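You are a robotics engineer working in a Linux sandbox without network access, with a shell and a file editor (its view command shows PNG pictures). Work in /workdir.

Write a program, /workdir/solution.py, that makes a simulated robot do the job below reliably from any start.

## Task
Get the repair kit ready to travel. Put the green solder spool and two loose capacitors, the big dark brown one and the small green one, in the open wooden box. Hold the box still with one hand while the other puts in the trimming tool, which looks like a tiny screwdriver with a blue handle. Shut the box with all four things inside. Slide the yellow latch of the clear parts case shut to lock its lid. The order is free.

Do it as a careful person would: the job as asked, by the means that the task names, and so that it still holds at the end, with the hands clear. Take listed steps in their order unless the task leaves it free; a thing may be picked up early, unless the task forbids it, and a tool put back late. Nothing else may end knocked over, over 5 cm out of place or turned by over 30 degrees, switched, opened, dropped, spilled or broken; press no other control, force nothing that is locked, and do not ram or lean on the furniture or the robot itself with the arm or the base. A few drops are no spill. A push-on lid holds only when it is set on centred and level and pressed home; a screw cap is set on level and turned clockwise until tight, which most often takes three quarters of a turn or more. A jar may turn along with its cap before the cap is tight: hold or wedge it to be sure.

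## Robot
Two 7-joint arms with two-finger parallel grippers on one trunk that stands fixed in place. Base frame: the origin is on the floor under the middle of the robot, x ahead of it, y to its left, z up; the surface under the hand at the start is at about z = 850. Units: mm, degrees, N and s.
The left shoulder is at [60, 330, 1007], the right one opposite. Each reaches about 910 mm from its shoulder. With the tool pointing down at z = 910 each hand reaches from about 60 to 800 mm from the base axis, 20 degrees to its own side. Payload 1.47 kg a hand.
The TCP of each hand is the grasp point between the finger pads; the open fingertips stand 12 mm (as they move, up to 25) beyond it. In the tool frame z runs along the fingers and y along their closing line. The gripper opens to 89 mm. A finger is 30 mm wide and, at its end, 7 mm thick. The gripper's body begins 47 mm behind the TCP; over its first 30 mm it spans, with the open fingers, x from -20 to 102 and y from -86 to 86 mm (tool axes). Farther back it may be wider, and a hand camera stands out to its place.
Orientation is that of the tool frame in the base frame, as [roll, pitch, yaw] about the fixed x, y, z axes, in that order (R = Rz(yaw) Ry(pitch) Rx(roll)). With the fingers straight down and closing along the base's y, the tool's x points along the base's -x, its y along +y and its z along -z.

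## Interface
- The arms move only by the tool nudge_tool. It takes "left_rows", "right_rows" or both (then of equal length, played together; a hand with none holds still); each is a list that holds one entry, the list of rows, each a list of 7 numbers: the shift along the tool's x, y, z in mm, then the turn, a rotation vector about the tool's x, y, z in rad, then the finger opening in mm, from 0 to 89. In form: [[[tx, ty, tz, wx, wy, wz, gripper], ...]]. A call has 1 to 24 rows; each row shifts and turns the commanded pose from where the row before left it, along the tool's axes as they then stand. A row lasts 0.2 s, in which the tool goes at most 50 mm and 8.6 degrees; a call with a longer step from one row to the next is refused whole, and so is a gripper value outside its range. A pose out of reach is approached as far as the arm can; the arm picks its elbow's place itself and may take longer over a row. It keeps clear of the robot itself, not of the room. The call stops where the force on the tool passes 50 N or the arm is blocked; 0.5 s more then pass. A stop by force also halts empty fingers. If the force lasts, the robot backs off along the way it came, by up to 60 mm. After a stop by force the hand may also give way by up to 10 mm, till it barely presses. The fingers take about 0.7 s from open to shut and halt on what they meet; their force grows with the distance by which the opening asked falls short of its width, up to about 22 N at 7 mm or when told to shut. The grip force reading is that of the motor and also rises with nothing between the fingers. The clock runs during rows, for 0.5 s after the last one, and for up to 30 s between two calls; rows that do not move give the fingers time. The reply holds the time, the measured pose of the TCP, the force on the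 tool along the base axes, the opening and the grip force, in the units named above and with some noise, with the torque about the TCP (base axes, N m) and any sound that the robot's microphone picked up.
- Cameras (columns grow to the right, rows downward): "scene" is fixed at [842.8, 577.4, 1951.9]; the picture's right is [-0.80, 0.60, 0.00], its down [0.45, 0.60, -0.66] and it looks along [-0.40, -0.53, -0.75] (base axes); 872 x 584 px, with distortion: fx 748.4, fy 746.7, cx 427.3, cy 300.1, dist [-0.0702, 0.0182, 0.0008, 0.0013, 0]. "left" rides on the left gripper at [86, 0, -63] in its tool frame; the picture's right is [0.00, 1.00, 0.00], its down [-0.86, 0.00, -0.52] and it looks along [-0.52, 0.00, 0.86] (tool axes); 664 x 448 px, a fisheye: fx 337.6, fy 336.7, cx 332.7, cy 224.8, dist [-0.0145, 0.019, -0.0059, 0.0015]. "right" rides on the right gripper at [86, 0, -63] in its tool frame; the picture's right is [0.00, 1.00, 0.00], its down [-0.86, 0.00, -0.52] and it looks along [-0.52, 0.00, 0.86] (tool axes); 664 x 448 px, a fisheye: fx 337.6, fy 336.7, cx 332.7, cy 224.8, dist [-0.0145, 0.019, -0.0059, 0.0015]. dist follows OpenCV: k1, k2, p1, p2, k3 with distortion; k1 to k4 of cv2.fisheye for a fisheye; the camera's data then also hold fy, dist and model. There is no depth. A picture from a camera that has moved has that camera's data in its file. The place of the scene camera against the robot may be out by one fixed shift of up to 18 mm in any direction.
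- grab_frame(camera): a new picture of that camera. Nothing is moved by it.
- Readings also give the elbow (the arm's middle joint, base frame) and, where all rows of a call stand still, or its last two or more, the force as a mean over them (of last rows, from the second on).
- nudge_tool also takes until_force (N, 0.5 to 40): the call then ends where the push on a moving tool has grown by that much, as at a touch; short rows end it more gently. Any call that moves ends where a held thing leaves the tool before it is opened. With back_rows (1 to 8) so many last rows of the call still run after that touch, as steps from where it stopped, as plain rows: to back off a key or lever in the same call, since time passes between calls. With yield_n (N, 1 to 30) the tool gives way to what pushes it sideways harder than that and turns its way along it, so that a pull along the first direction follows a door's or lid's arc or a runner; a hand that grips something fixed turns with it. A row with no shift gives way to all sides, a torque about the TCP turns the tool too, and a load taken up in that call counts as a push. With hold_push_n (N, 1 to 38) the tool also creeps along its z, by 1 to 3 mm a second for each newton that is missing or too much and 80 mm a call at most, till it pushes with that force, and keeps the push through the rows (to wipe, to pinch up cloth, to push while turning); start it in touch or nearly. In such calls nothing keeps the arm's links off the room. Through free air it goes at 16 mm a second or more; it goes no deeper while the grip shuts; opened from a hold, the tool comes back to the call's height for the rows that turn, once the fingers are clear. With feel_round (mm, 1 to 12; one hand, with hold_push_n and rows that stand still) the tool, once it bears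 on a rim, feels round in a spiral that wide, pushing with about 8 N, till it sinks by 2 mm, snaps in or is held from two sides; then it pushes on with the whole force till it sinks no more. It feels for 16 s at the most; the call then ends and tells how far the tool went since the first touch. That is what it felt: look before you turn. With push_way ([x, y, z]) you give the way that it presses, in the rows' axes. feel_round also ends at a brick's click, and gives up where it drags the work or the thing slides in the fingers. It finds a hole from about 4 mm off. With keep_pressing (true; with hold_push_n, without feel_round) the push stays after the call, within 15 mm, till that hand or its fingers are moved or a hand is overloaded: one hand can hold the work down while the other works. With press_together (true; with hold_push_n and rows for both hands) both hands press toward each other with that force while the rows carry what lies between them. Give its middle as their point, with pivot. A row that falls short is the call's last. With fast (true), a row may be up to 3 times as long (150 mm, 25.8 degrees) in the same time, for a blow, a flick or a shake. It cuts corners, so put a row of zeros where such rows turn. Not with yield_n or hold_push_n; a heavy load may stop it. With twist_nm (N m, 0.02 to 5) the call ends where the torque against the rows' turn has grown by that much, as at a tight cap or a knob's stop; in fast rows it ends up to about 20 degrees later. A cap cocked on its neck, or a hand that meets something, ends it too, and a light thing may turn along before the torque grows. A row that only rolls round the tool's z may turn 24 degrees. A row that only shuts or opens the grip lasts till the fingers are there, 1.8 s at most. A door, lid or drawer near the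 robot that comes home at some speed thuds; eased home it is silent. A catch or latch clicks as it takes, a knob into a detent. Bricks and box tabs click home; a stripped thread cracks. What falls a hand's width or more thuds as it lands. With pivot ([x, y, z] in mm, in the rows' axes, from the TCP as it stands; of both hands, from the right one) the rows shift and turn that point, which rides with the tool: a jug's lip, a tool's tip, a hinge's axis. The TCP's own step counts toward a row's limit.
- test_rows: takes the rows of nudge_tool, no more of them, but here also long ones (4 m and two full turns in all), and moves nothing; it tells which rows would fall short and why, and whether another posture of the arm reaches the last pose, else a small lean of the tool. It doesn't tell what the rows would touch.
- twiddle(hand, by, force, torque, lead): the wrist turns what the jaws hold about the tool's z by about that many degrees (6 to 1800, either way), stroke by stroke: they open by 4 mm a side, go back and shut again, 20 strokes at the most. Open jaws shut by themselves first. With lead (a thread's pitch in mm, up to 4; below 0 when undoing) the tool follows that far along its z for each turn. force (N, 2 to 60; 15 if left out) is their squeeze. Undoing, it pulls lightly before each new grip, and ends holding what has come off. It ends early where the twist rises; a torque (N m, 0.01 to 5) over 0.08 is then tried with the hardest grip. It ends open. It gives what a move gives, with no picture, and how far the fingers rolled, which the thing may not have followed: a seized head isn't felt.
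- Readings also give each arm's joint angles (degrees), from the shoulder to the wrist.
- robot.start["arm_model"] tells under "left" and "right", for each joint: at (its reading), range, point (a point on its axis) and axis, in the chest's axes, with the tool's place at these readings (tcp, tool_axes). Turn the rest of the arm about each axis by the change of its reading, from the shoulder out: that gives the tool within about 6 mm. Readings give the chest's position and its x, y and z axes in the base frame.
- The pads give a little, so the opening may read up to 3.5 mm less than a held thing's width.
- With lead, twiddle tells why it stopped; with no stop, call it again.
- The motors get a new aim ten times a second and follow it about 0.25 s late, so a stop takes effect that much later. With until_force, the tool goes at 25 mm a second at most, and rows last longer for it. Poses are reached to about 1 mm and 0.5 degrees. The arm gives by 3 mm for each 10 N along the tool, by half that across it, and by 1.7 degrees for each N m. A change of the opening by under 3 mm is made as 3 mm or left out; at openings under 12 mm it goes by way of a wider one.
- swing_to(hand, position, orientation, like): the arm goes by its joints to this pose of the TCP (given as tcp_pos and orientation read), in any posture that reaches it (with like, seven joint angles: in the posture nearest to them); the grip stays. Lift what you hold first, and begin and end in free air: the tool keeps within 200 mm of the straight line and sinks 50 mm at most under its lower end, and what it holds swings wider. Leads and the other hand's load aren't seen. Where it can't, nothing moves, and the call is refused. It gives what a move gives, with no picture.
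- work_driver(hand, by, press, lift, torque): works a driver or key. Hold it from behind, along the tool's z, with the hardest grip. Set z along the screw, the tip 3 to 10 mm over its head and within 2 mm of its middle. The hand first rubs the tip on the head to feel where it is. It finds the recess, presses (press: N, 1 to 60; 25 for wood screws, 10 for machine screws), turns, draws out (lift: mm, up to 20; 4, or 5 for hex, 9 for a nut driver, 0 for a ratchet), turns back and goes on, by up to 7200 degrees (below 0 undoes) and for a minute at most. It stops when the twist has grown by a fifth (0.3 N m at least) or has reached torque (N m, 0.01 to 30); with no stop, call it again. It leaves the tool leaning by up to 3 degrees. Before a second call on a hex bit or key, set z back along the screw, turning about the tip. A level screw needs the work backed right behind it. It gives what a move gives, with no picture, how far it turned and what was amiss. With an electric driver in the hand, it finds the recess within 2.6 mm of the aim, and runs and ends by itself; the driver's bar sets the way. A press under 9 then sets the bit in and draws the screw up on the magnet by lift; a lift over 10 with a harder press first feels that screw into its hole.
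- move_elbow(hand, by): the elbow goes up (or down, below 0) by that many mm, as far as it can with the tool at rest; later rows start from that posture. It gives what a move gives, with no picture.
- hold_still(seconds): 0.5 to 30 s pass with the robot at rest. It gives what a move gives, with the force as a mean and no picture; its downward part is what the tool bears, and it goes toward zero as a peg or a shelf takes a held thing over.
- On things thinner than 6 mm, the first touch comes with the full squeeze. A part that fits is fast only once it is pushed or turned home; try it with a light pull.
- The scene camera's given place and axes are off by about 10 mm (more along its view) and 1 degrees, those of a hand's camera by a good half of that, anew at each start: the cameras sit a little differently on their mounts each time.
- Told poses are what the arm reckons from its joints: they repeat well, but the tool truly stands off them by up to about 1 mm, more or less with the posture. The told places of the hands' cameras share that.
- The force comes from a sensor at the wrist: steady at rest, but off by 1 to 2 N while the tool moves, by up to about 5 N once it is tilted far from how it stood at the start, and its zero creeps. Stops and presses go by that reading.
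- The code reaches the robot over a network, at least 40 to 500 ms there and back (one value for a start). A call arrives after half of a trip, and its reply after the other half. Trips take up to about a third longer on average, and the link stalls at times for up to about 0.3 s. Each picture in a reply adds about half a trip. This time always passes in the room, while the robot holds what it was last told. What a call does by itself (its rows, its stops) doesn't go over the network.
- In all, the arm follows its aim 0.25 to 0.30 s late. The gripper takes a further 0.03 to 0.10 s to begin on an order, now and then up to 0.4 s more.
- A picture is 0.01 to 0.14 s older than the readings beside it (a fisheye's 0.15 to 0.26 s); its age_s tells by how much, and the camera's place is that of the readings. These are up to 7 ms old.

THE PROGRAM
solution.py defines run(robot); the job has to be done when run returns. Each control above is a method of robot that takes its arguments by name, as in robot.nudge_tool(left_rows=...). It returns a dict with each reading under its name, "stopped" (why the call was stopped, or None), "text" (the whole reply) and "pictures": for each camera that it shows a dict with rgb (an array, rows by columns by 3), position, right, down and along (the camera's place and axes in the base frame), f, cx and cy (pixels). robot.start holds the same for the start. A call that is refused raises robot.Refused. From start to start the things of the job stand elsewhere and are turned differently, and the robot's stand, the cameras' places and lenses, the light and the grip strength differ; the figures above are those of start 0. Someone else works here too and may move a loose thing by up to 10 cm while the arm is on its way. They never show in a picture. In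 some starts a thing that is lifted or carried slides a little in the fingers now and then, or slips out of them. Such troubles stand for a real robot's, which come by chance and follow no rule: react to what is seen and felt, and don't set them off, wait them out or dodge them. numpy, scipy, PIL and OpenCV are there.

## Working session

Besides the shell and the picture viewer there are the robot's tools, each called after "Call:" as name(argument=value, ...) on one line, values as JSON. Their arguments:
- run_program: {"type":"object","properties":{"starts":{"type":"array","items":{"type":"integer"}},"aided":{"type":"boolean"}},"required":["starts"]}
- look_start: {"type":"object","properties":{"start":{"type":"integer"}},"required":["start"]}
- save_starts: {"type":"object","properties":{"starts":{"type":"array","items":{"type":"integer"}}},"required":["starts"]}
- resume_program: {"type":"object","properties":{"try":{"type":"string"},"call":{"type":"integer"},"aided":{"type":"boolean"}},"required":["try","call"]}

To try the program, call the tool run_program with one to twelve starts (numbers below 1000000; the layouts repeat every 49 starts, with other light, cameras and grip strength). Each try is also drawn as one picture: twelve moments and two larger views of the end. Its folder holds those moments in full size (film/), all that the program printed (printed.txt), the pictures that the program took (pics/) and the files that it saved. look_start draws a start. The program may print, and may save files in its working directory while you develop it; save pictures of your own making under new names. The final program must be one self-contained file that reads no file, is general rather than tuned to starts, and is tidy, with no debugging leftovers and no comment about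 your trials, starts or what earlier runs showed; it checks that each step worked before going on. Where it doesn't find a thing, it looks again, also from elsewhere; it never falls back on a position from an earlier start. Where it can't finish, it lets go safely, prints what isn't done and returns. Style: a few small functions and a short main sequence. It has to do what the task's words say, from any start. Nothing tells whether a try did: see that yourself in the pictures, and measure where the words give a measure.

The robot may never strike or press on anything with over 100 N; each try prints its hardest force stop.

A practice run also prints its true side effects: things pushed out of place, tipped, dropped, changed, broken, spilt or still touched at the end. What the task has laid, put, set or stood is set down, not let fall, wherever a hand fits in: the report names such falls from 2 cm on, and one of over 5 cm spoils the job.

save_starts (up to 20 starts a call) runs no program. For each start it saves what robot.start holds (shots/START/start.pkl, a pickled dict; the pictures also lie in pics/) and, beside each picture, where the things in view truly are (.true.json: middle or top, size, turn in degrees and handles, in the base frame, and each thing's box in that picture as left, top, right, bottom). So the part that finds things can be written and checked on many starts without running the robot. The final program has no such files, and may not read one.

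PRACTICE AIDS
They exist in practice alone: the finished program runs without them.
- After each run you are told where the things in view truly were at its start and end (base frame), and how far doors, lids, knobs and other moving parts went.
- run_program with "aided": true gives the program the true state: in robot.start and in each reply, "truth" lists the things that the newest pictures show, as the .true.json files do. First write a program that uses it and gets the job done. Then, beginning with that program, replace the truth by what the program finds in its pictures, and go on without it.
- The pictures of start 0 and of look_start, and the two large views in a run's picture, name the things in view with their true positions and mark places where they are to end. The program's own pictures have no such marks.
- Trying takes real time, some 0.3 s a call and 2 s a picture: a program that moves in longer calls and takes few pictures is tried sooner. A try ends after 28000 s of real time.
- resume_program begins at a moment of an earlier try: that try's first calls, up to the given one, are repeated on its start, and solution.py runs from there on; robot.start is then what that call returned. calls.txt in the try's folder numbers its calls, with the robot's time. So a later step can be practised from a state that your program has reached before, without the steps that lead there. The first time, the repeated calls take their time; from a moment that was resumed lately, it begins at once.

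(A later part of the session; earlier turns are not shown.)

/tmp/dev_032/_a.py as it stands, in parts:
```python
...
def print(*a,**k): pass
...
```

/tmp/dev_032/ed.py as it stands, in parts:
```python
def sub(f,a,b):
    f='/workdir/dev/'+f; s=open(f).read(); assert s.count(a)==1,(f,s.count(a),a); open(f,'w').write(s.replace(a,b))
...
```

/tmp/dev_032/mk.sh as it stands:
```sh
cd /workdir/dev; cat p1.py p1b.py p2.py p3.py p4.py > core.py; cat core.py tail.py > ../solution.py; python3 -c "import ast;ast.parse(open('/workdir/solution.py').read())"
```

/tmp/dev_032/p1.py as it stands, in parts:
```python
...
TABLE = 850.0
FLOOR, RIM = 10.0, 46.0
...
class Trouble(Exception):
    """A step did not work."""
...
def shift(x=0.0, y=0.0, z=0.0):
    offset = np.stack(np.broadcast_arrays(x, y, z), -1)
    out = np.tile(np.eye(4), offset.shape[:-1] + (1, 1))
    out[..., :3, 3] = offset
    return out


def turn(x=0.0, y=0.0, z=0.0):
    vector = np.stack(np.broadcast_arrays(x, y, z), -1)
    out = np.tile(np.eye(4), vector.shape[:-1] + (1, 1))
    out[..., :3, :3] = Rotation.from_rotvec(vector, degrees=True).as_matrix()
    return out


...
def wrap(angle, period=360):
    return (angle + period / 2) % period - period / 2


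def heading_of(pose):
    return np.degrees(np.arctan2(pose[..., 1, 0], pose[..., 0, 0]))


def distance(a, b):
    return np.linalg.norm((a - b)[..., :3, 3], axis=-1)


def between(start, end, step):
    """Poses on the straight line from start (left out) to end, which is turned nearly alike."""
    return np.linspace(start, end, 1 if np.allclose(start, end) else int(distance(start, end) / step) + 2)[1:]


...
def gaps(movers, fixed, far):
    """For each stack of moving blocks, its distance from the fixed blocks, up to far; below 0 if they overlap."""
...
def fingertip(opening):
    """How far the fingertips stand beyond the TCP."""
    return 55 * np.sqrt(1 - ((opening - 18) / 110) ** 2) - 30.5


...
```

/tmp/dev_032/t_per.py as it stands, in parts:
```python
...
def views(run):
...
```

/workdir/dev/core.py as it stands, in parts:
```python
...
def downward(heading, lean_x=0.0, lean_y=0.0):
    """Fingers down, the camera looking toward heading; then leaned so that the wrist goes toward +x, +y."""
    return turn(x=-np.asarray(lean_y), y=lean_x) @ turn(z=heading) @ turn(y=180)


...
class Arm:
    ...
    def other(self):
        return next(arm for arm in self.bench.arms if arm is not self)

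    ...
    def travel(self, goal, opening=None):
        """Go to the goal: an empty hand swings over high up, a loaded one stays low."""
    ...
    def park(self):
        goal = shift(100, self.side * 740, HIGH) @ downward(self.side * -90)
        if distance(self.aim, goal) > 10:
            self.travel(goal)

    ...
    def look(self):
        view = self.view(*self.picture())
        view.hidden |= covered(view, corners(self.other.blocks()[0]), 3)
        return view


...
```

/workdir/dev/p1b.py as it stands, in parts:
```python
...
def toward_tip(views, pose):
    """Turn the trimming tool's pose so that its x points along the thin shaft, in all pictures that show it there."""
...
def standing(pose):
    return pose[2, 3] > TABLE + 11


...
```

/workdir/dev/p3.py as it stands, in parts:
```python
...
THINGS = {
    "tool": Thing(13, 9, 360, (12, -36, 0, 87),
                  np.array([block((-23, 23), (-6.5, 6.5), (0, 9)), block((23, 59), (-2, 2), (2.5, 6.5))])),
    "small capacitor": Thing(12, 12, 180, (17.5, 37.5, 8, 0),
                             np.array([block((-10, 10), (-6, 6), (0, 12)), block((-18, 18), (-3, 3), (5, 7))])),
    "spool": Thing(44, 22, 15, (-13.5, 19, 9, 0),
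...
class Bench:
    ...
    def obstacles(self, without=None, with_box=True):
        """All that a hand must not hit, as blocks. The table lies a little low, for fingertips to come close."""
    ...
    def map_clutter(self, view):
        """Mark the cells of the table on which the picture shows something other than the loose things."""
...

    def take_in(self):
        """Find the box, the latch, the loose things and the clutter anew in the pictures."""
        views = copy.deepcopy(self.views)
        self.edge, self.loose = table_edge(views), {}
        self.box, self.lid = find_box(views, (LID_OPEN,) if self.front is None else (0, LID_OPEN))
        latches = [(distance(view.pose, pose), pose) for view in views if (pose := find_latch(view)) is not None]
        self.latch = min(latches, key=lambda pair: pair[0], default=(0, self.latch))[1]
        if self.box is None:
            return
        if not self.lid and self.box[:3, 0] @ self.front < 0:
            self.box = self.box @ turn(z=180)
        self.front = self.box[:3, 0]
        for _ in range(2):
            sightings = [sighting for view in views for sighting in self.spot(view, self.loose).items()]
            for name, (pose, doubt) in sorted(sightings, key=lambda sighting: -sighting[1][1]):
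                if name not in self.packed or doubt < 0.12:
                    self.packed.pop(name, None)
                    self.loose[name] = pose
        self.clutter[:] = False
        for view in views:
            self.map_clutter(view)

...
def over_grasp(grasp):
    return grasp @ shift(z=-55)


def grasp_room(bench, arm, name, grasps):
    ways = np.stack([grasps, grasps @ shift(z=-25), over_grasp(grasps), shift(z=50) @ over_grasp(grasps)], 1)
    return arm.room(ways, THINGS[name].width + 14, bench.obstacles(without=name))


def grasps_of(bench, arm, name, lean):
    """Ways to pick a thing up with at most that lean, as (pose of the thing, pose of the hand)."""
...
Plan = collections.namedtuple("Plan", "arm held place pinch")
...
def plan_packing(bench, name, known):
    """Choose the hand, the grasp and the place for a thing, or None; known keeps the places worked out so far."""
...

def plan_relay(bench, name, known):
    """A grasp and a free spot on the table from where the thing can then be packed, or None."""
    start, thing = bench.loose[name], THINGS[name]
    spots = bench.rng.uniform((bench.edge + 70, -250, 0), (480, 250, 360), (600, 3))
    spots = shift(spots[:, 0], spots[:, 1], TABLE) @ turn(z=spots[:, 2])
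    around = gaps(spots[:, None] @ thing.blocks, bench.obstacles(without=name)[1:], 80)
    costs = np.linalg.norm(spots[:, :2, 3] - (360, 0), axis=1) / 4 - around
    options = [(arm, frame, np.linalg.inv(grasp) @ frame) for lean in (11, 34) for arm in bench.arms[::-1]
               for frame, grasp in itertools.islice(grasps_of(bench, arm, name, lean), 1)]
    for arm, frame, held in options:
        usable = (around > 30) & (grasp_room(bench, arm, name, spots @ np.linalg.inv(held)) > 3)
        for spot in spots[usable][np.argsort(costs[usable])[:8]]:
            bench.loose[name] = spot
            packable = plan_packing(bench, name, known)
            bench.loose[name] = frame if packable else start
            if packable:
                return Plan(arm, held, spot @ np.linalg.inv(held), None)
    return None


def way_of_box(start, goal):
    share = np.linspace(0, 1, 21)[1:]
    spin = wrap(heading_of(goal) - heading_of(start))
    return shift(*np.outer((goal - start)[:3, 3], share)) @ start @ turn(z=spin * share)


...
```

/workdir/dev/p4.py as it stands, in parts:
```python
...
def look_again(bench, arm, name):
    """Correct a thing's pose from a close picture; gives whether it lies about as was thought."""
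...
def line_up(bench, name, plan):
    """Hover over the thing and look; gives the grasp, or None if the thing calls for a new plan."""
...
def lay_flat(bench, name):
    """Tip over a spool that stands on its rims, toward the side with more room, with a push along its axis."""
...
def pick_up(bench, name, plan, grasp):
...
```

```bash
cd /workdir/dev; cat p4.py; cat tail.py; cat /tmp/hook_rim.py
```

```text
# ---------------------------------------------------------------- steps

LID_ANGLES = np.r_[np.arange(LID_OPEN - 5, 20, -5), np.arange(20, -1, -4)]
LID_OPENINGS = np.interp(LID_ANGLES, (20, 100), (70, 28))


def look_again(bench, arm, name):
    """Correct a thing's pose from a close picture; gives whether it lies about as was thought."""
    expected = bench.loose[name]
    bench.views.append(view := arm.look())
    seen = bench.spot(view, set(bench.loose) - {name})
    if name not in seen:
        raise Trouble(f"the {name} is not where it was")
    pose = seen[name][0]
    twist = wrap(heading_of(pose) - heading_of(expected), 360 if name == "tool" else 180)
    twist *= name != "spool" or standing(pose)
    bench.loose[name] = shift(*pose[:3, 3]) @ turn(z=heading_of(expected) + twist)
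    bench.map_clutter(view)
    print('  seen', name, pose[:3, 3].round(1), round(heading_of(pose)), 'off', round(distance(pose, expected), 1), round(twist), 'doubt', round(seen[name][1], 3), toward_tip.n if name == 'tool' else '') #D
    return distance(pose, expected) < 15 and abs(twist) < 20


def line_up(bench, name, plan):
    """Hover over the thing and look; gives the grasp, or None if the thing calls for a new plan."""
    arm, hand = plan.arm, np.linalg.inv(plan.held)
    arm.other.park()
    arm.travel(over_grasp(bench.loose[name] @ hand), THINGS[name].width + 14)
    steady, grasp = look_again(bench, arm, name), bench.loose[name] @ hand
    return grasp if steady and grasp_room(bench, arm, name, grasp[None])[0] > 1 else None


def lay_flat(bench, name):
    """Tip over a spool that stands on its rims, toward the side with more room, with a push along its axis."""
    sides, obstacles = turn(z=np.array([0, 180])), bench.obstacles(without=name)
    fallen = bench.loose[name] @ sides[:, None] @ shift(33, 0, -22) @ THINGS[name].blocks
    sides = sides[np.argsort(-gaps(fallen, obstacles[1:], 60))]
    push = shift([-44, -44, -9, -9], 0, np.array([75, 13, 13, 75]) + fingertip(20))
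    ways = np.array([side @ push @ downward(heading, 0, lean)
                     for side in sides for lean, heading in grid((0, 20, -20), (90, -90))])
    arm, index = best_way(bench, bench.loose[name] @ ways, 20, obstacles)
    arm.travel(bench.loose[name] @ ways[index, 0], 20)
    if look_again(bench, arm, name):
        way = bench.loose[name] @ ways[index]
        arm.move(way[0])
        if arm.touch(way[1]) < 3:
            arm.touch(way[2])
        arm.move(shift(z=62) @ arm.aim, step=15)
        survey(bench)


def pick_up(bench, name, plan, grasp):
    arm, thing = plan.arm, THINGS[name]
    arm.move(grasp @ shift(z=-38))
    if arm.touch(grasp) > 3.5:
        raise Trouble(f"a finger met something beside the {name}")
    if bench.readings["stopped"]:
        arm.follow(shift(z=1) @ arm.aim)
    if not -5 < arm.grip(0) - thing.width < 3:
        arm.grip(thing.width + 14)
        raise Trouble(f"the fingers missed the {name}")
    del bench.loose[name]
    arm.load = np.r_[plan.held @ thing.blocks, shift(z=12) @ plan.held @ thing.blocks]
    arm.holds, arm.source = name, arm.aim
    arm.move([shift(z=8) @ arm.aim, shift(z=8) @ over_grasp(arm.aim)], step=15)


def let_go(arm, spare):
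    arm.follow(shift(z=0.7) @ arm.aim)
    arm.grip(min(89, arm.read("width") + spare))
    arm.load = NOTHING


def set_on_table(arm, pose):
    """Put what the hand holds down on the table, with the hand in that pose."""
    arm.travel(shift(z=8) @ over_grasp(pose))
    arm.move(shift(z=8) @ pose @ shift(z=-30))
    if arm.touch(shift(z=8) @ pose) < 3:
        arm.touch(shift(z=-3) @ pose)
    let_go(arm, 14)
    arm.move(over_grasp(arm.aim))


def stand_aside(bench, arm):
    """Make way, with the load low over the table, for the other hand to come to the box."""
    y = bench.box[1, 3] + arm.side * 280
    if arm.side * (arm.aim[1, 3] - y) < 0:
        x, heading = grid((340, 400), np.arange(0, 360, 30)).T
        spots = shift(x, y, TABLE + 100) @ downward(heading)
        spots = spots[arm.room(spots[:, None], 20, bench.obstacles(), arm.load, far=20) > 15]
        if len(spots):
            arm.travel(spots[np.argmin(abs(arm.solve(spots)[0][:, 6] - arm.read("joint angles")[6]))])


def hold_box(bench, arm, pinch):
    arm.travel(over_pinch(bench.box @ pinch), 20)
    bench.follow_box(arm.look())
    arm.move(over_pinch(bench.box @ pinch))
    if arm.touch(bench.box @ pinch) > 3 or not 2.5 < arm.grip(0) < 9:
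        raise Trouble("the fingers did not get hold of the box's wall")


def release_box(arm):
    arm.grip(20)
    arm.move(over_pinch(arm.aim), step=15)


def slide_box(bench, ways):
    """Draw the box over the table by its wall, along one of these ways."""
    arm, pinch, way = plan_slide(bench, ways)
    print('  slide', arm.name, (np.linalg.inv(bench.box) @ way[-1])[:2, 3].round(), round(wrap(heading_of(way[-1]) - heading_of(bench.box))), pinch[:3, 2:].round(1).T.tolist()) #D
    arm.other.park()
    hold_box(bench, arm, pinch)
    if bench.box_home is None:
        bench.box_home = bench.box
    arm.move(way @ pinch)
    bench.box = way[-1]
    release_box(arm)
    bench.follow_box(arm.look())


def put_in(bench, name, plan):
    arm, thing, planned = plan.arm, THINGS[name], (plan.place @ plan.held)[2, 3]
    over_rim = shift(z=RIM + 7 - lowest(plan.place @ arm.load))
    arm.travel(over_rim @ bench.box @ plan.place)
    bench.follow_box(arm.look())
    place = bench.box @ plan.place
    arm.move(over_rim @ place)
    arm.touch(shift(z=FLOOR - 3 - planned) @ place)
    pose = np.linalg.inv(bench.box) @ arm.tool @ plan.held
    print('  down', name, pose[:3, 3].round(1), round(heading_of(pose))) #D
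    if arm.read("width") < thing.width - 5 or pose[2, 3] > max(FLOOR + 19, FLOOR + thing.height, planned + 3):
        bench.margin += 2
        raise Trouble(f"the {name} did not go down into the box")
    let_go(arm, 7)
    bench.packed[name] = shift(*pose[:2, 3], FLOOR) @ turn(z=heading_of(pose))
    arm.move(shift(z=85) @ place, step=15)


def account_for(bench, name):
    """A thing that is nowhere on the table is in the box if it slipped from the fingers right above it."""
    spot = (np.linalg.inv(bench.box) @ bench.dropped.pop(name))[:2, 3]
    if (abs(spot) < (55, 80)).all():
        bench.packed[name] = shift(*np.clip(spot, (-20, -45), (20, 45)), FLOOR) @ turn(z=THINGS[name].slot[3])


def pack(bench, name):
    """Put one thing into the box; the other hand holds the box still for the trimming tool."""
    if bench.box is not None and not bench.lid:
        reopen_lid(bench)
    if bench.box is None or not bench.lid:
        raise Trouble("no open box is in sight")
    if name in bench.dropped and name not in bench.loose and name not in bench.packed:
        account_for(bench, name)
    known = {}
    for _ in range(6):
        if name in bench.packed:
            return
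        if name not in bench.loose:
            raise Trouble(f"the {name} is not in sight")
        if standing(bench.loose[name]):
            lay_flat(bench, name)
            continue
        direct = plan_packing(bench, name, known)
        if not (plan := direct or plan_relay(bench, name, known)):
            ways = itertools.islice(slides_of(bench), 20)
            slide_box(bench, (way for way in ways if packable_with(bench, name, way[-1])))
            known.clear()
            continue
        bench.goes[name, plan.arm] += 1
        print('  plan', name, plan.arm.name, bool(direct), (plan.held[2, :3] * 57).round(), (plan.place @ plan.held)[:3, 3].round(), None if plan.pinch is None else plan.pinch[:3, 2:].round(1).T.tolist()) #D
        if (grasp := line_up(bench, name, plan)) is None:
            continue
        pick_up(bench, name, plan, grasp)
        if not direct:
            set_on_table(plan.arm, plan.place)
            bench.loose[name] = plan.place @ plan.held
        elif plan.pinch is None:
            put_in(bench, name, plan)
        else:
            stand_aside(bench, plan.arm)
            hold_box(bench, plan.arm.other, plan.pinch)
            put_in(bench, name, plan)
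            plan.arm.park()
            release_box(plan.arm.other)
    if name not in bench.packed:
        raise Trouble(f"the {name} does not keep still")


def lid_way(tilt, lean, flip):
    """The hand's way, in the box's frame, for fingers astride the lid's brass tab that ease the lid shut."""
    tips = (lid_pose(LID_ANGLES) @ (104, -29.5, 2.5, 1))[:, :3]
    turned = turn(y=np.interp(LID_ANGLES, (25, 100), (tilt, -8))) @ downward(flip * 90, 0, lean)
    way = shift(*tips.T) @ turned @ shift(0, flip * LID_OPENINGS / 2, 15 - fingertip(LID_OPENINGS))
    clear = shift(x=12) @ way[-1]
    return np.r_[[way[0] @ shift(z=-70)], way, [clear, clear @ shift(z=-20), shift(x=10, z=70) @ clear]]


def best_way(bench, ways, opening, obstacles):
    """The first of these ways of the hand that an arm can follow freely; gives (arm, index)."""
    arms = sorted(bench.arms, key=lambda arm: abs(np.linalg.norm(ways[0, -1, :2, 3] - arm.points[0, :2]) - 420))
    for (index, way), arm in itertools.product(enumerate(ways), arms):
        if arm.room(way[None], opening, obstacles)[0] > 2:
            arm.other.park()
            return arm, index
    raise Trouble("neither hand can get there")


def plan_lid(bench):
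    ways = np.array([lid_way(*style) for style in grid((30, 20, 8), (0, 12, -12, 25, -25, 38, -38), (1, -1))])
    body = bench.box @ block((-47, 35), (-72, 72), (0, 36))
    arm, index = best_way(bench, bench.box @ ways, LID_OPENINGS[-1], np.r_[bench.obstacles(with_box=False), [body]])
    return arm, ways[index]


def reopen_lid(bench):
    """Lift a lid that has fallen shut too early."""
    arm, way = plan_lid(bench)
    arm.travel(bench.box @ way[-1], LID_OPENINGS[-1])
    bench.follow_box(arm.look())
    way = bench.box @ way[::-1]
    arm.move(way[1])
    if arm.touch(way[2]) > 3:
        raise Trouble("a finger met something in front of the box")
    arm.move(way[3:-1], LID_OPENINGS[::-1], step=3)
    bench.lid = LID_OPEN
    arm.move(way[-1], step=15)
    survey(bench)


def shut_lid(bench):
    arm, way = plan_lid(bench)
    arm.travel(bench.box @ way[0], LID_OPENINGS[0])
    bench.follow_box(arm.look())
    way = bench.box @ way
    arm.move(way[0])
    if arm.touch(way[1]) > 3:
        raise Trouble("a finger met the lid's edge")
    bench.lid = 0.0
    arm.move(way[2:-6], LID_OPENINGS[1:-3], step=6)
    arm.move(way[-6:-2], step=0.4)
    arm.move(way[-2:], step=15)


def lid_gap(bench):
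    """Touch the top of the lid near its front; gives how far it stands above its shut height."""
    heights = RIM + 6.4 + fingertip(20) + np.array([40, 8])
    ways = bench.box @ shift(25, 0, heights) @ downward(np.arange(4) * 90)[:, None]
    arm, index = best_way(bench, ways, 20, bench.obstacles())
    arm.travel(ways[index, 0], 20)
    gap = arm.touch(shift(z=-12) @ ways[index, 1]) - 4
    arm.move(ways[index, 0])
    return gap


def case_shift(before, after, latch):
    """How far the parts case has moved along the latch's way between two pictures from one place."""
    points = apply(latch, grid(np.arange(-14, 90), np.arange(-120, 121), (35,))).reshape(104, -1, 3)
    a, b = (sample(np.where(view.hidden | (view.grey > 1), np.nan, view.grey), view.pixels(points))
            for view in (before, after))
    a[:45, 75:166] = np.nan
    return min(range(-4, 20), key=lambda dx: np.nanmean(abs(a[4:-20] - b[4 + dx:dx - 20])))


def lock_case(bench):
    """Press on the yellow latch, which also holds the light case down, and slide it shut."""
    if bench.latch is None:
        raise Trouble("the latch is not in sight")
    ways = shift(z=60 + fingertip(20) + np.array([45, 6])) @ downward(np.array([180, 0]))[:, None]
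    arm, index = best_way(bench, bench.latch @ ways, 20, bench.obstacles())
    hover, ready = bench.latch @ ways[index, 0], ways[index, 1]
    arm.travel(hover, 20)
    first = arm.look()
    start = latch = find_latch(first)
    slid = 0
    for _ in range(3):
        if latch is None:
            raise Trouble("the latch is not where it was")
        arm.move(shift(z=8) @ latch @ ready)
        if not 1 < arm.touch(shift(z=-11) @ latch @ ready) < 9:
            raise Trouble("the fingers did not land on the latch")
        arm.follow(shift(*latch[:3, 0] * (15 - slid)) @ arm.aim, step=1, hold_push_n=15)
        arm.follow(shift(z=25) @ arm.tool, step=15)
        arm.move(hover, step=15)
        view = arm.look()
        if (latch := find_latch(view)) is not None:
            dragged = case_shift(first, view, start)
            slid = (np.linalg.inv(start) @ latch)[0, 3] - dragged
            print('  latch', (np.linalg.inv(start) @ latch)[:2, 3].round(1), 'slid', round(slid, 1)) #D
            if slid > 11 or dragged > 8:
                return
    raise Trouble("the latch does not slide")


def close_box(bench):
    for name in THINGS:
        if name not in bench.packed:
            pack(bench, name)
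    if bench.box is None:
        raise Trouble("the box is not in sight")
    if bench.lid:
        if bench.box_home is not None:
            slide_box(bench, [way_of_box(bench.box, bench.box_home)])
            bench.box_home = None
        shut_lid(bench)
    gap = lid_gap(bench)
    print('  lid gap', round(gap, 1)) #D
    if not -2.5 < gap < 4.5:
        raise Trouble("the lid does not lie flat on the box")


def free_hands(bench):
    """Back off with both hands, put back what one still holds, and park them."""
    for arm in bench.arms:
        if len(arm.load) and arm.grip(0) < 2:
            bench.dropped[arm.holds], arm.load = arm.tool, NOTHING
        if not len(arm.load) and arm.opening == 0:
            arm.grip(20)
        if arm.aim[2, 3] < TABLE + 150:
            arm.follow(shift(z=50) @ arm.aim if len(arm.load) else arm.aim @ shift(z=-50), step=15)
        if "other arm" in bench.readings["text"]:
            arm.follow(shift(*45 * unit(arm.aim[:2, 3] - arm.other.points[0, :2])) @ arm.aim, step=48)
    first, second = sorted(bench.arms, key=lambda arm: len(arm.load))
    with contextlib.suppress(Trouble):
        first.park()
    if len(second.load):
        set_on_table(second, second.source)
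    second.park()
    first.park()


def attempt(bench, step, *arguments):
    """Try a step a few times, looking the table over anew after each trouble; gives whether it worked."""
    for count in range(4):
        try:
            if bench.troubled:
                free_hands(bench)
                survey(bench, thorough=count == 2)
                bench.troubled = False
            step(bench, *arguments)
            return True
        except (Trouble, ValueError, bench.robot.Refused) as trouble:
            print(f"{step.__name__}: {trouble}")
            bench.troubled = True
    return False


def run(robot):
    bench = Bench(robot)
    for name in 2 * list(THINGS):
        if name not in bench.packed and not attempt(bench, pack, name) and bench.box is None:
            break
    undone = [f"the {name} is not in the box" for name in THINGS if name not in bench.packed]
    if undone or not attempt(bench, close_box):
        undone.append("the box is not shut")
    if not attempt(bench, lock_case):
        undone.append("the parts case is not locked")
    bench.troubled = False
    attempt(bench, free_hands)
    print("Not done: " + "; ".join(undone) if undone else "The repair kit is ready to travel.")


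# ---- dev logger
import sys, pickle, time, traceback
class _Proxy:
    def __init__(s, r): s.r=r; s.start=r.start; s.Refused=r.Refused; s.log=[('start',{},r.start)]
    def __getattr__(s, n):
        def f(**k):
            try: rep=getattr(s.r,n)(**k)
            except s.r.Refused as e:
                print('  #',len(s.log),n,'REFUSED',e); raise
            s.log.append((n,k,rep))
            h=k.get('hand') or ('left' if 'left_rows' in k else 'right' if 'right_rows' in k else None)
            extra=[l for l in rep['text'].split('\n') if l.startswith('heard')]
            who=[f.name for f in traceback.extract_stack()[:-1] if f.name not in('call','follow','run','_run','<module>','attempt','move','picture','<listcomp>') and f.name[0]!='_' and f.name!='main'][-2:]
            if h and h+'_tcp_pos' in rep:
                print('  #',len(s.log)-1,'%.0f'%rep['time_s'],'>'.join(who),h[0],rep[h+'_tcp_pos'],'F',rep[h+'_contact_force'],'w',rep[h+'_width'],'q',[round(a) for a in rep[h+'_joint angles']],rep['stopped'] or '',*extra)
            elif n!='hold_still': print('  #',len(s.log)-1,'>'.join(who),n,k.get('camera',''),*extra, rep['text'][:300] if n=='test_rows' and 'fall short' in rep['text'] else '')
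            return rep
        return f
_run=run
def run(robot):
    real=sys.stdout; sys.stdout=open('out.txt','w',buffering=1); p=_Proxy(robot); t=time.process_time()
    import signal
    def late(*a): raise KeyboardInterrupt('cpu cap')
    try: signal.signal(signal.SIGVTALRM,late); signal.setitimer(signal.ITIMER_VIRTUAL,900)
    except Exception as e: print('no cap',e)
    try: _run(p)
    except BaseException: traceback.print_exc(file=sys.stdout)
    signal.setitimer(signal.ITIMER_VIRTUAL,0)
    print('cpu %.0f'%(time.process_time()-t),'calls',len(p.log))
    pickle.dump(p.log,open('log.pkl','wb')); sys.stdout.close(); sys.stdout=real
    print(''.join([l for l in open('out.txt') if not l.startswith('  ')][-8:])[-700:])

_pi, _done = put_in, set()
def put_in(bench, name, plan):
    if name == "spool" and not _done:
        _done.add(1); arm = plan.arm; r = np.random.default_rng(int(abs(arm.aim[0, 3]) * 100))
        c = r.uniform((260, -260, 0), (440, 100, 360), (800, 3))
        P = shift(c[:, 0], c[:, 1], TABLE + 36) @ turn(z=c[:, 2]) @ turn(y=180) @ turn(y=78)
        P2 = shift(c[:, 0], c[:, 1], TABLE + 36) @ turn(z=c[:, 2]) @ turn(y=180) @ turn(y=-78)
        P = P if P[0, 2, 0] > 0 else P2
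        ok = arm.room(np.stack([P, shift(z=80) @ P, shift(z=80) @ P @ shift(z=-60)], 1), 70, bench.obstacles(), arm.load) > 2
        for p in P[ok][:12]:
            try: way = arm.route(shift(z=80) @ p)
            except Trouble: continue
            arm.move(way); arm.touch(p); arm.grip(56); arm.grip(70); arm.load = NOTHING
            arm.move(shift(z=80) @ arm.aim, step=10)
            print("  RIM", p[:3, 3].round()); raise Trouble("stood up")
        print("  no way to stand it up", ok.sum())
    _pi(bench, name, plan)
```

```bash
cd /workdir/dev; sed -n 20,62p p3.py; cat /tmp/t_reg.py; cat vc.py; cat /tmp/t_rim3.py; diff /tmp/dev_032/p3.py p3.py; diff /tmp/dev_032/p4.py p4.py; cat ed.py
```

```text
class Bench:
    """The robot and what is known of the things on the table."""

    def __init__(self, robot):
        self.robot, self.readings = robot, robot.start
        self.arms = [Arm(self, "left"), Arm(self, "right")]
        self.box, self.box_home, self.front, self.lid, self.latch, self.edge = None, None, None, LID_OPEN, None, 0
        self.loose, self.packed, self.dropped, self.views, self.troubled = {}, {}, {}, [], True
        self.rng, self.margin, self.goes = np.random.default_rng(0), 2.5, collections.Counter()
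        self.clutter = np.zeros(CELLS.shape[:2], bool)

    def obstacles(self, without=None, with_box=True):
        """All that a hand must not hit, as blocks. The table lies a little low, for fingertips to come close."""
        parts = [[block((self.edge, 1500), (-1500, 1500), (TABLE - 50, TABLE - 5)),
                  block((-70, 30), (-50, 50), (TABLE - 200, 2000))],
                 [shift(*arm.points[0]) @ block((-65, 65), (-65, 65), (-300, 70)) for arm in self.arms]]
        parts += [pose @ THINGS[name].blocks for name, pose in self.loose.items() if name != without]
        if with_box and self.box is not None:
            parts.append(self.box @ box_blocks(self.lid))
            parts += [self.box @ pose @ THINGS[name].blocks for name, pose in self.packed.items()]
        if self.latch is not None:
            parts.append(self.latch @ CASE)
        for row, cells in zip(self.clutter, CELLS):
            for first, last in cells[np.flatnonzero(np.diff(np.r_[0, row, 0])).reshape(-1, 2) - (0, 1)]:
                top = TABLE + (110 if last[1] > 480 else 30)
                parts.append([block(first[0] + (-4, 4), (first[1] - 4, last[1] + 4), (TABLE, top))])
        return np.concatenate(parts)

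    def spot(self, view, besides):
        """The loose things that a picture shows besides these known ones, as name -> (pose, doubt)."""
        known = [self.box @ box_blocks(self.lid), NOTHING if self.latch is None else self.latch @ CASE]
        known += [self.loose[name] @ THINGS[name].blocks for name in besides]
        view.hidden |= covered(view, corners(np.concatenate(known)), 4)
        view.hidden |= view.field(lambda pixels: view.ground(pixels, 0)[:, 0]) < self.edge + 4
        return {name: (toward_tip(self.views, pose) if name == "tool" else pose,
                       doubt + np.linalg.norm((view.pose - pose)[:2, 3]) / 4000)
                for name, (pose, doubt) in find_things(view).items() if name not in besides}

    def map_clutter(self, view):
        """Mark the cells of the table on which the picture shows something other than the loose things."""
        mask = standing_out(view)
import sys,time; sys.path.insert(0,'/workdir/dev')
from vc import *
for run in runs()[int(sys.argv[1])::2]:
    d=data(run); b=bench_of(d); t=time.time(); b.loose={}; b.box=None; b.take_in(); msg=[]
    for n in THINGS:
        if n not in b.loose: msg.append('MISSING '+n)
        elif distance(b.loose[n],d['loose'][n])>1 or n!='spool' and abs(wrap(heading_of(b.loose[n])-heading_of(d['loose'][n]),THINGS[n].symmetry))>3: msg.append(f"{n} {(b.loose[n]-d['loose'][n])[:3,3].round(1)}")
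    for t_ in d['C']:
        v=mk(t_); f=b.spot(v,())
        if 'spool' in f and standing(f['spool'][0]): msg.append(f"close {v.i} standing {f['spool'][1]:.3f}")
    if msg: print(run,*msg)
print('%.1f s'%(time.time()-t))
import sys,glob,os,pickle; sys.path.insert(0,'/workdir/dev')
from lg import *; import core; from core import *
def mk(t):
    v=View(t[0]); v.pose=t[1]; v.hidden=t[2].copy(); v.i=t[3]; return v
class R:
    def __init__(s,l): s.start=l
_st=None
def bench_of(d):
    global _st
    _st=_st or load('032_start77')[0][2]
    b=Bench(R(_st)); b.box,b.latch,b.edge,b.loose=d['box'],d['latch'],d['edge'],dict(d['loose']); b.views=[mk(t) for t in d['V']]; return b
def runs(): return sorted(os.path.basename(p)[:-4] for p in glob.glob('/tmp/vc/*.pkl'))
def data(run): return pickle.load(open(f'/tmp/vc/{run}.pkl','rb'))
import sys; sys.path.insert(0,'/workdir/dev')
from vc import *
O=pickle.load(open('/tmp/rim.pkl','rb')); last=None; grp=[]
D={'033_start74':data('032_start74'),'033_start81':data('032_start81'),'032_start77':data('032_start77')}
def flush():
    if grp:
        S=[g for g in grp if g]
        S.sort(key=lambda g:g[1]); print('   survey %d/%d'%(len(S),len(grp)),[(*g[0][:3,3].round().astype(int).tolist(),round(heading_of(g[0]))%180,round(float(g[1]),3)) for g in S[:3]]); grp.clear()
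for run,close,xy,t in O:
    if run!=sys.argv[1] and run!=sys.argv[-1]: continue
    if run[-2:]=='74' and t[3]>300: continue
    b=bench_of(dict(D[run],V=[])); v=mk(t); b.views=[v]; f=b.spot(v,())
    if 'small capacitor' in f: print('  small!',v.i,round(f['small capacitor'][1],3),round(np.linalg.norm(f['small capacitor'][0][:2,3]-xy[:2])),'spool' in f)
    if last is not None and (xy!=last).any(): flush()
    last=xy
    if close:
        flush(); g=f.get('spool'); print(run[-2:],v.i,'close',g and (*g[0][:3,3].round().astype(int).tolist(),round(heading_of(g[0]))%180,round(float(g[1]),3)))
    else: grp.append(f.get('spool'))
flush()
161,162c161,163
<     spin, pitch, roll = grid(np.arange(0, 360, min(thing.symmetry, 180)), np.arange(-30, 31, 10),
<                              (0,) if name == "spool" else (-16, -8, 0, 8, 16)).T
---
>     styles = grid(np.arange(0, 360, min(thing.symmetry, 180)), np.arange(-30, 31, 10),
>                   (0,) if name == "spool" else (-16, -8, 0, 8, 16), (0, -11, 11))
>     spin, pitch, roll, off_middle = styles[styles[:, 1] * styles[:, 3] == 0].T
169c170
<     middle = shift(-8 * (name == "tool") * np.cos(np.radians(spin)), 0, thing.height / 2)
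---
>     middle = shift(off_middle - 8 * (name == "tool") * np.cos(np.radians(spin)), 0, thing.height / 2)
176c177
<     costs = costs + abs(arm.solve(grasps)[0][:, 6]) / 30
---
>     costs = costs + abs(arm.solve(grasps)[0][:, 6]) / 30 + 5 * abs(off_middle[usable])
9,13c9,11
< def line_up(bench, name, plan):
<     """Hover over the thing and look; gives the grasp, or None if the thing calls for a new plan."""
<     arm, thing, expected = plan.arm, THINGS[name], bench.loose[name]
<     arm.other.park()
<     arm.travel(over_grasp(expected @ np.linalg.inv(plan.held)), thing.width + 14)
---
> def look_again(bench, arm, name):
>     """Correct a thing's pose from a close picture; gives whether it lies about as was thought."""
>     expected = bench.loose[name]
19,20c17,19
<     twist = 0 if name == "spool" else wrap(heading_of(pose) - heading_of(expected), thing.symmetry)
<     bench.loose[name] = pose = shift(*pose[:3, 3]) @ turn(z=heading_of(expected) + twist)
---
>     twist = wrap(heading_of(pose) - heading_of(expected), 360 if name == "tool" else 180)
>     twist *= name != "spool" or standing(pose)
>     bench.loose[name] = shift(*pose[:3, 3]) @ turn(z=heading_of(expected) + twist)
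22,24c21,30
<     grasp = pose @ np.linalg.inv(plan.held)
<     print('  seen', name, pose[:2, 3].round(1), round(heading_of(pose)), 'off', round(distance(pose, expected), 1), round(twist), 'doubt', round(seen[name][1], 3), toward_tip.n if name == 'tool' else '') #D
<     steady = distance(pose, expected) < 15 and abs(twist) < 20
---
>     print('  seen', name, pose[:3, 3].round(1), round(heading_of(pose)), 'off', round(distance(pose, expected), 1), round(twist), 'doubt', round(seen[name][1], 3), toward_tip.n if name == 'tool' else '') #D
>     return distance(pose, expected) < 15 and abs(twist) < 20
> 
> 
> def line_up(bench, name, plan):
>     """Hover over the thing and look; gives the grasp, or None if the thing calls for a new plan."""
>     arm, hand = plan.arm, np.linalg.inv(plan.held)
>     arm.other.park()
>     arm.travel(over_grasp(bench.loose[name] @ hand), THINGS[name].width + 14)
>     steady, grasp = look_again(bench, arm, name), bench.loose[name] @ hand
27a34,52
> def lay_flat(bench, name):
>     """Tip over a spool that stands on its rims, toward the side with more room, with a push along its axis."""
>     sides, obstacles = turn(z=np.array([0, 180])), bench.obstacles(without=name)
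>     fallen = bench.loose[name] @ sides[:, None] @ shift(33, 0, -22) @ THINGS[name].blocks
>     sides = sides[np.argsort(-gaps(fallen, obstacles[1:], 60))]
>     push = shift([-44, -44, -9, -9], 0, np.array([75, 13, 13, 75]) + fingertip(20))
>     ways = np.array([side @ push @ downward(heading, 0, lean)
>                      for side in sides for lean, heading in grid((0, 20, -20), (90, -90))])
>     arm, index = best_way(bench, bench.loose[name] @ ways, 20, obstacles)
>     arm.travel(bench.loose[name] @ ways[index, 0], 20)
>     if look_again(bench, arm, name):
>         way = bench.loose[name] @ ways[index]
>         arm.move(way[0])
>         if arm.touch(way[1]) < 3:
>             arm.touch(way[2])
>         arm.move(shift(z=62) @ arm.aim, step=15)
>         survey(bench)
> 
> 
118,123c143,145
<     if name in bench.dropped:
<         spot = (np.linalg.inv(bench.box) @ bench.dropped.pop(name))[:2, 3]
<         if (abs(spot) < (55, 80)).all():
<             bench.packed[name] = shift(*np.clip(spot, (-20, -45), (20, 45)), FLOOR) @ turn(z=THINGS[name].slot[3])
<             return
<     raise Trouble(f"the {name} is not in sight")
---
>     spot = (np.linalg.inv(bench.box) @ bench.dropped.pop(name))[:2, 3]
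>     if (abs(spot) < (55, 80)).all():
>         bench.packed[name] = shift(*np.clip(spot, (-20, -45), (20, 45)), FLOOR) @ turn(z=THINGS[name].slot[3])
132c154
<     if name not in bench.loose and name not in bench.packed:
---
>     if name in bench.dropped and name not in bench.loose and name not in bench.packed:
137a160,164
>         if name not in bench.loose:
>             raise Trouble(f"the {name} is not in sight")
>         if standing(bench.loose[name]):
>             lay_flat(bench, name)
>             continue
257c284,285
<         arm.move([shift(z=15) @ arm.tool, hover], step=15)
---
>         arm.follow(shift(z=25) @ arm.tool, step=15)
>         arm.move(hover, step=15)
def sub(f,a,b):
    f='/workdir/dev/'+f; s=open(f).read(); assert s.count(a)==1,(f,s.count(a),a); open(f,'w').write(s.replace(a,b))
def between(f,a,z,b):
    """replace from a up to (not including) z"""
    f='/workdir/dev/'+f; s=open(f).read(); assert s.count(a)==1,(f,s.count(a),a); i=s.index(a); j=s.index(z,i+1) if z else len(s); open(f,'w').write(s[:i]+b+s[j:])
```

```bash
cd /workdir/dev; python3 - <<'E'
from ed import *
between('p4.py','def lay_flat(','def pick_up(','')
between('p4.py','def look_again(','def pick_up(','''def line_up(bench, name, plan):
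    """Hover over the thing and look; gives the grasp, or None if the thing calls for a new plan."""
    arm, hand, expected = plan.arm, np.linalg.inv(plan.held), bench.loose[name]
    arm.other.park()
    arm.travel(over_grasp(expected @ hand), THINGS[name].width + 14)
    bench.views.append(view := arm.look())
    seen = bench.spot(view, set(bench.loose) - {name})
    if name not in seen:
        raise Trouble(f"the {name} is not where it was")
    pose = seen[name][0]
    twist = wrap(heading_of(pose) - heading_of(expected), 360 if name == "tool" else 180)
    twist *= name != "spool" or standing(pose)
    bench.loose[name] = pose = shift(*pose[:3, 3]) @ turn(z=heading_of(expected) + twist)
    bench.map_clutter(view)
    print('  seen', name, pose[:3, 3].round(1), round(heading_of(pose)), 'off', round(distance(pose, expected), 1), round(twist), 'doubt', round(seen[name][1], 3), toward_tip.n if name == 'tool' else '') #D
    steady = distance(pose, expected) < 15 and abs(twist) < 20
    return pose @ hand if steady and grasp_room(bench, arm, name, (pose @ hand)[None])[0] > 1 else None


''')
sub('p4.py','''        if standing(bench.loose[name]):
            lay_flat(bench, name)
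            continue
        direct = plan_packing(bench, name, known)
        if not (plan := direct or plan_relay(bench, name, known)):
''','''        on_rims = standing(bench.loose[name])
        direct = not on_rims and plan_packing(bench, name, known)
        if not (plan := plan_laying(bench, name) if on_rims else direct or plan_relay(bench, name, known)):
''')
sub('p4.py','''            bench.loose[name] = plan.place @ plan.held
''','''            bench.loose[name] = laid_flat(plan.place @ plan.held, TABLE)
''')
sub('p4.py','''    bench.packed[name] = shift(*pose[:2, 3], FLOOR) @ turn(z=heading_of(pose))
''','''    bench.packed[name] = laid_flat(pose, FLOOR)
''')
sub('p1.py','''def distance(a, b):''','''def laid_flat(pose, height):
    return shift(*pose[:2, 3], height) @ turn(z=heading_of(pose))


def distance(a, b):''')
between('p3.py','def plan_relay(','def way_of_box(','''def free_spots(bench, name):
    """Poses for a thing on the bare table, the roomy and handy ones first."""
    spots = bench.rng.uniform((bench.edge + 70, -250, 0), (480, 250, 360), (600, 3))
    spots = shift(spots[:, 0], spots[:, 1], TABLE) @ turn(z=spots[:, 2])
    around = gaps(spots[:, None] @ THINGS[name].blocks, bench.obstacles(without=name)[1:], 80)
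    order = np.argsort(np.linalg.norm(spots[:, :2, 3] - (360, 0), axis=1) / 4 - around)
    return spots[order[around[order] > 30]]


def plan_relay(bench, name, known):
    """A grasp and a free spot on the table from where the thing can then be packed, or None."""
    start, spots = bench.loose[name], free_spots(bench, name)
    options = [(arm, frame, np.linalg.inv(grasp) @ frame) for lean in (11, 34) for arm in bench.arms[::-1]
               for frame, grasp in itertools.islice(grasps_of(bench, arm, name, lean), 1)]
    for arm, frame, held in options:
        for spot in spots[grasp_room(bench, arm, name, spots @ np.linalg.inv(held)) > 3][:8]:
            bench.loose[name] = spot
            packable = plan_packing(bench, name, known)
            bench.loose[name] = frame if packable else start
            if packable:
                return Plan(arm, held, spot @ np.linalg.inv(held), None)
    return None


def plan_laying(bench, name):
    """For a spool that stands on its rims: a grasp, and a free spot to set it on so aslant that it settles flat."""
    aslant = free_spots(bench, name) @ shift(z=23) @ turn(y=45)
    for lean, spin, arm in itertools.product((0, -20, 15), (0, 180), bench.arms):
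        frame, hand = bench.loose[name] @ turn(z=spin), shift(z=-7) @ downward(0, lean) @ shift(z=-fingertip(44))
        if grasp_room(bench, arm, name, (frame @ hand)[None])[0] > 2.5:
            for place in (aslant @ hand)[grasp_room(bench, arm, name, aslant @ hand) > 3]:
                bench.loose[name] = frame
                return Plan(arm, np.linalg.inv(hand), place, None)
    raise Trouble(f"no hand can lay the {name} flat")


''')
sub('p3.py','''            for name, (pose, doubt) in sorted(sightings, key=lambda sighting: -sighting[1][1]):
                if name not in self.packed or doubt < 0.12:
                    self.packed.pop(name, None)
                    self.loose[name] = pose
''','''            for name, (pose, doubt) in sorted(sightings, key=lambda seen: (seen[0] != "spool", seen[1][1])):
                self.admit(name, pose, doubt)
''')
sub('p3.py','''    def take_in(self):''','''    def admit(self, name, pose, doubt):
        """Believe a thing's first sighting, unless it is a rim of the spool or a poor one of a thing that is packed."""
        on_spool = "spool" in self.loose and np.linalg.norm((pose - self.loose["spool"])[:2, 3]) < 24
        if name in self.loose or on_spool or (name in self.packed and doubt > 0.12):
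            return
        if name in self.packed:
            self.dropped[name] = self.box @ self.packed.pop(name)
        self.loose[name] = pose

    def take_in(self):''')
E
sh mk.sh; (python3 /tmp/t_reg.py 0 > /tmp/r0.txt 2>&1 &) ; python3 /tmp/t_reg.py 1 > /tmp/r1.txt 2>&1; sleep 20; cat /tmp/r0.txt /tmp/r1.txt; ls /tmp/vc | wc -l
```

```text
023_start30 spool [1.6 1.  0. ]
031_start68 spool [1.3 0.5 0. ]
7.6 s
023_start31 spool [1.9 1.6 0. ]
031_start65 spool [1.2 1.8 0. ]
031_start67 spool [2.8 0.8 0. ]
032_start73 spool [0.6 0.9 0. ]
032_start75 spool [ 1.5 -0.9  0. ]
032_start77 close 172 standing 0.037
032_start79 spool [1.8 1.5 0. ]
032_start83 spool [2.1 0.  0. ]
8.1 s
38
```

```bash
cd /workdir/dev; cat core.py /tmp/hook_rim.py tail.py > ../solution.py; cat brief.sh show.sh
```

```text
# non-call lines of a run
grep -v '^  #' runs/$1/out.txt | cut -c1-130 | sed 's/np.float64//g; s/  */ /g; s/ capacitor//; s/box moved by/bm/' | grep -v survey.*tool | tr '\n' ';' | sed 's/; *plan/\n plan/g'; echo
# usage: show.sh run from to
cut -c1-200 runs/$1/out.txt | sed 's/\[//g; s/\]//g; s/, /,/g; s/stopped in row/STOP/; s/the force on the tool changed.*/touch/; s/^  //' | sed -n "$2,$3p"
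```

Call:
run_program(starts=[74,81])

```text
start 74: the program ran to its end; ended at 499 s after 259 calls; force stops 0; side effects: none; picture: runs/034_start74/film.png
truly, at the start (base frame, mm): solder spool middle [414.0, -91.0, 861.0], turned -17.0 degrees; wooden box top [337.0, 211.0, 860.0], turned 129.0 degrees; 4700 microfarad radial capacitor middle [250.0, 82.0, 859.0], turned -104.0 degrees; wooden box middle [337.0, 211.0, 873.0], turned 129.0 degrees; 470 microfarad 50 volt radial capacitor middle [405.0, -191.0, 856.0], turned -3.0 degrees; trimming tool middle [242.0, -323.0, 854.0], turned -95.0 degrees; wooden box lid middle [378.0, 162.0, 942.0], turned to 105.0 degrees (shut 0.0, open 105.0); case latch middle [624.0, -299.0, 907.0], slid to 0.0 (shut 12.0, open 0.0); 1000 microfarad axial capacitor middle [475.0, -98.0, 857.0], turned -27.0 degrees; 1000 microfarad axial capacitor middle [500.0, -134.0, 857.0], turned -14.0 degrees; 1000 microfarad axial capacitor middle [498.0, -114.0, 858.0], turned -14.0 degrees; 1000 microfarad axial capacitor middle [478.0, -65.0, 862.0], turned 22.0 degrees; 1000 microfarad axial capacitor middle [489.0, -78.0, 857.0], turned -160.0 degrees; 1000 microfarad axial capacitor middle [523.0, -169.0, 857.0], turned -26.0 degrees; 1000 microfarad axial capacitor middle [511.0, -88.0, 857.0], turned 44.0 degrees; 1000 microfarad axial capacitor middle [526.0, -154.0, 860.0], turned 157.0 degrees
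truly, at the end (base frame, mm): solder spool middle [418.0, 222.0, 871.0], turned -171.0 degrees; wooden box top [395.0, 225.0, 860.0], turned 119.0 degrees; 4700 microfarad radial capacitor middle [370.0, 201.0, 869.0], turned 119.0 degrees; wooden box middle [395.0, 225.0, 873.0], turned 119.0 degrees; 470 microfarad 50 volt radial capacitor middle [418.0, 261.0, 866.0], turned 119.0 degrees; trimming tool middle [371.0, 226.0, 864.0], turned 29.0 degrees; wooden box lid middle [395.0, 225.0, 900.0], turned to -0.0 degrees (shut 0.0, open 105.0); case latch middle [639.0, -302.0, 907.0], slid to 12.5 (shut 12.0, open 0.0)
truly, parts that move: wooden box lid turns from 0 (shut) to 105 (open) degrees: 105 at the start, -0 to 105 on the way, -0 at the end; case latch slides from 12 (shut) to 0 (open) mm: 0 at the start, 0 to 12.5 on the way, 12.5 at the end; tester switch slides from 0 (shut) to 14 (open) mm: 0 at the start, 0 to 0 on the way, 0 at the end; tester start key slides from 0 (shut) to 2 (open) mm: -0 at the start, -0 to -0 on the way, -0 at the end; tester dial turns from 0 (shut) to 120 (open) degrees: 0 at the start, 0 to 0 on the way, 0 at the end; tester cover turns from 0 (shut) to 100 (open) degrees: -0 at the start, -0 to -0 on the way, -0 at the end; parts case lid turns from 0 (shut) to 180 (open) degrees: -0 at the start, -0 to -0 on the way, -0 at the end
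pack: the fingers did not get hold of the box's wall
pack: stood up
The repair kit is ready to travel.
cpu 66 calls 260

start 81: the program ran to its end; ended at 771 s after 309 calls; force stops 0; side effects: none; picture: runs/034_start81/film.png
truly, at the start (base frame, mm): solder spool middle [327.0, -136.0, 861.0], turned -106.0 degrees; wooden box top [412.0, 99.0, 860.0], turned 86.0 degrees; 4700 microfarad radial capacitor middle [385.0, -256.0, 859.0], turned -145.0 degrees; wooden box middle [412.0, 99.0, 873.0], turned 86.0 degrees; 470 microfarad 50 volt radial capacitor middle [228.0, -273.0, 856.0], turned -109.0 degrees; trimming tool middle [401.0, -172.0, 854.0], turned -122.0 degrees; wooden box lid middle [408.0, 35.0, 942.0], turned to 105.0 degrees (shut 0.0, open 105.0); case latch middle [624.0, -249.0, 907.0], slid to 0.0 (shut 12.0, open 0.0); empty label core middle [350.0, -360.0, 863.0], turned -90.0 degrees; 1000 microfarad axial capacitor middle [478.0, -15.0, 862.0], turned 22.0 degrees; 1000 microfarad axial capacitor middle [510.0, 3.0, 858.0], turned 33.0 degrees; 1000 microfarad axial capacitor middle [489.0, -28.0, 857.0], turned -160.0 degrees; 1000 microfarad axial capacitor middle [475.0, -48.0, 857.0], turned -27.0 degrees; 1000 microfarad axial capacitor middle [521.0, -11.0, 857.0], turned 30.0 degrees; film capacitor middle [536.0, -194.0, 854.0], turned -136.0 degrees; 680 microfarad radial capacitor middle [501.0, -340.0, 856.0], turned -95.0 degrees
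truly, at the end (base frame, mm): solder spool middle [393.0, 84.0, 871.0], turned -151.0 degrees; wooden box top [412.0, 98.0, 860.0], turned 87.0 degrees; 4700 microfarad radial capacitor middle [445.0, 79.0, 872.0], turned -92.0 degrees; wooden box middle [412.0, 98.0, 873.0], turned 87.0 degrees; 470 microfarad 50 volt radial capacitor middle [375.0, 115.0, 866.0], turned -93.0 degrees; trimming tool middle [432.0, 108.0, 864.0], turned 174.0 degrees; wooden box lid middle [412.0, 98.0, 900.0], turned to -0.0 degrees (shut 0.0, open 105.0); case latch middle [639.0, -252.0, 907.0], slid to 12.5 (shut 12.0, open 0.0)
truly, parts that move: wooden box lid turns from 0 (shut) to 105 (open) degrees: 105 at the start, -0 to 105 on the way, -0 at the end; case latch slides from 12 (shut) to 0 (open) mm: 0 at the start, 0 to 12.5 on the way, 12.5 at the end; tester switch slides from 0 (shut) to 14 (open) mm: 0 at the start, 0 to 0 on the way, 0 at the end; tester start key slides from 0 (shut) to 2 (open) mm: -0 at the start, -0 to -0 on the way, -0 at the end; tester dial turns from 0 (shut) to 120 (open) degrees: 0 at the start, 0 to 0 on the way, 0 at the end; tester cover turns from 0 (shut) to 100 (open) degrees: -0 at the start, -0 to -0 on the way, -0 at the end; parts case lid turns from 0 (shut) to 180 (open) degrees: -0 at the start, -0 to -0 on the way, -0 at the end
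pack: the left hand did not get there (stopped in row 5 (left hand): the held thing left the tool; the commanded pose is now the measured one)
pack: the left hand did not get there (stopped in row 6 (left hand): the held thing left the tool; the commanded pose is now the measured one)
pack: stood up
The repair kit is ready to travel.
cpu 230 calls 310
```

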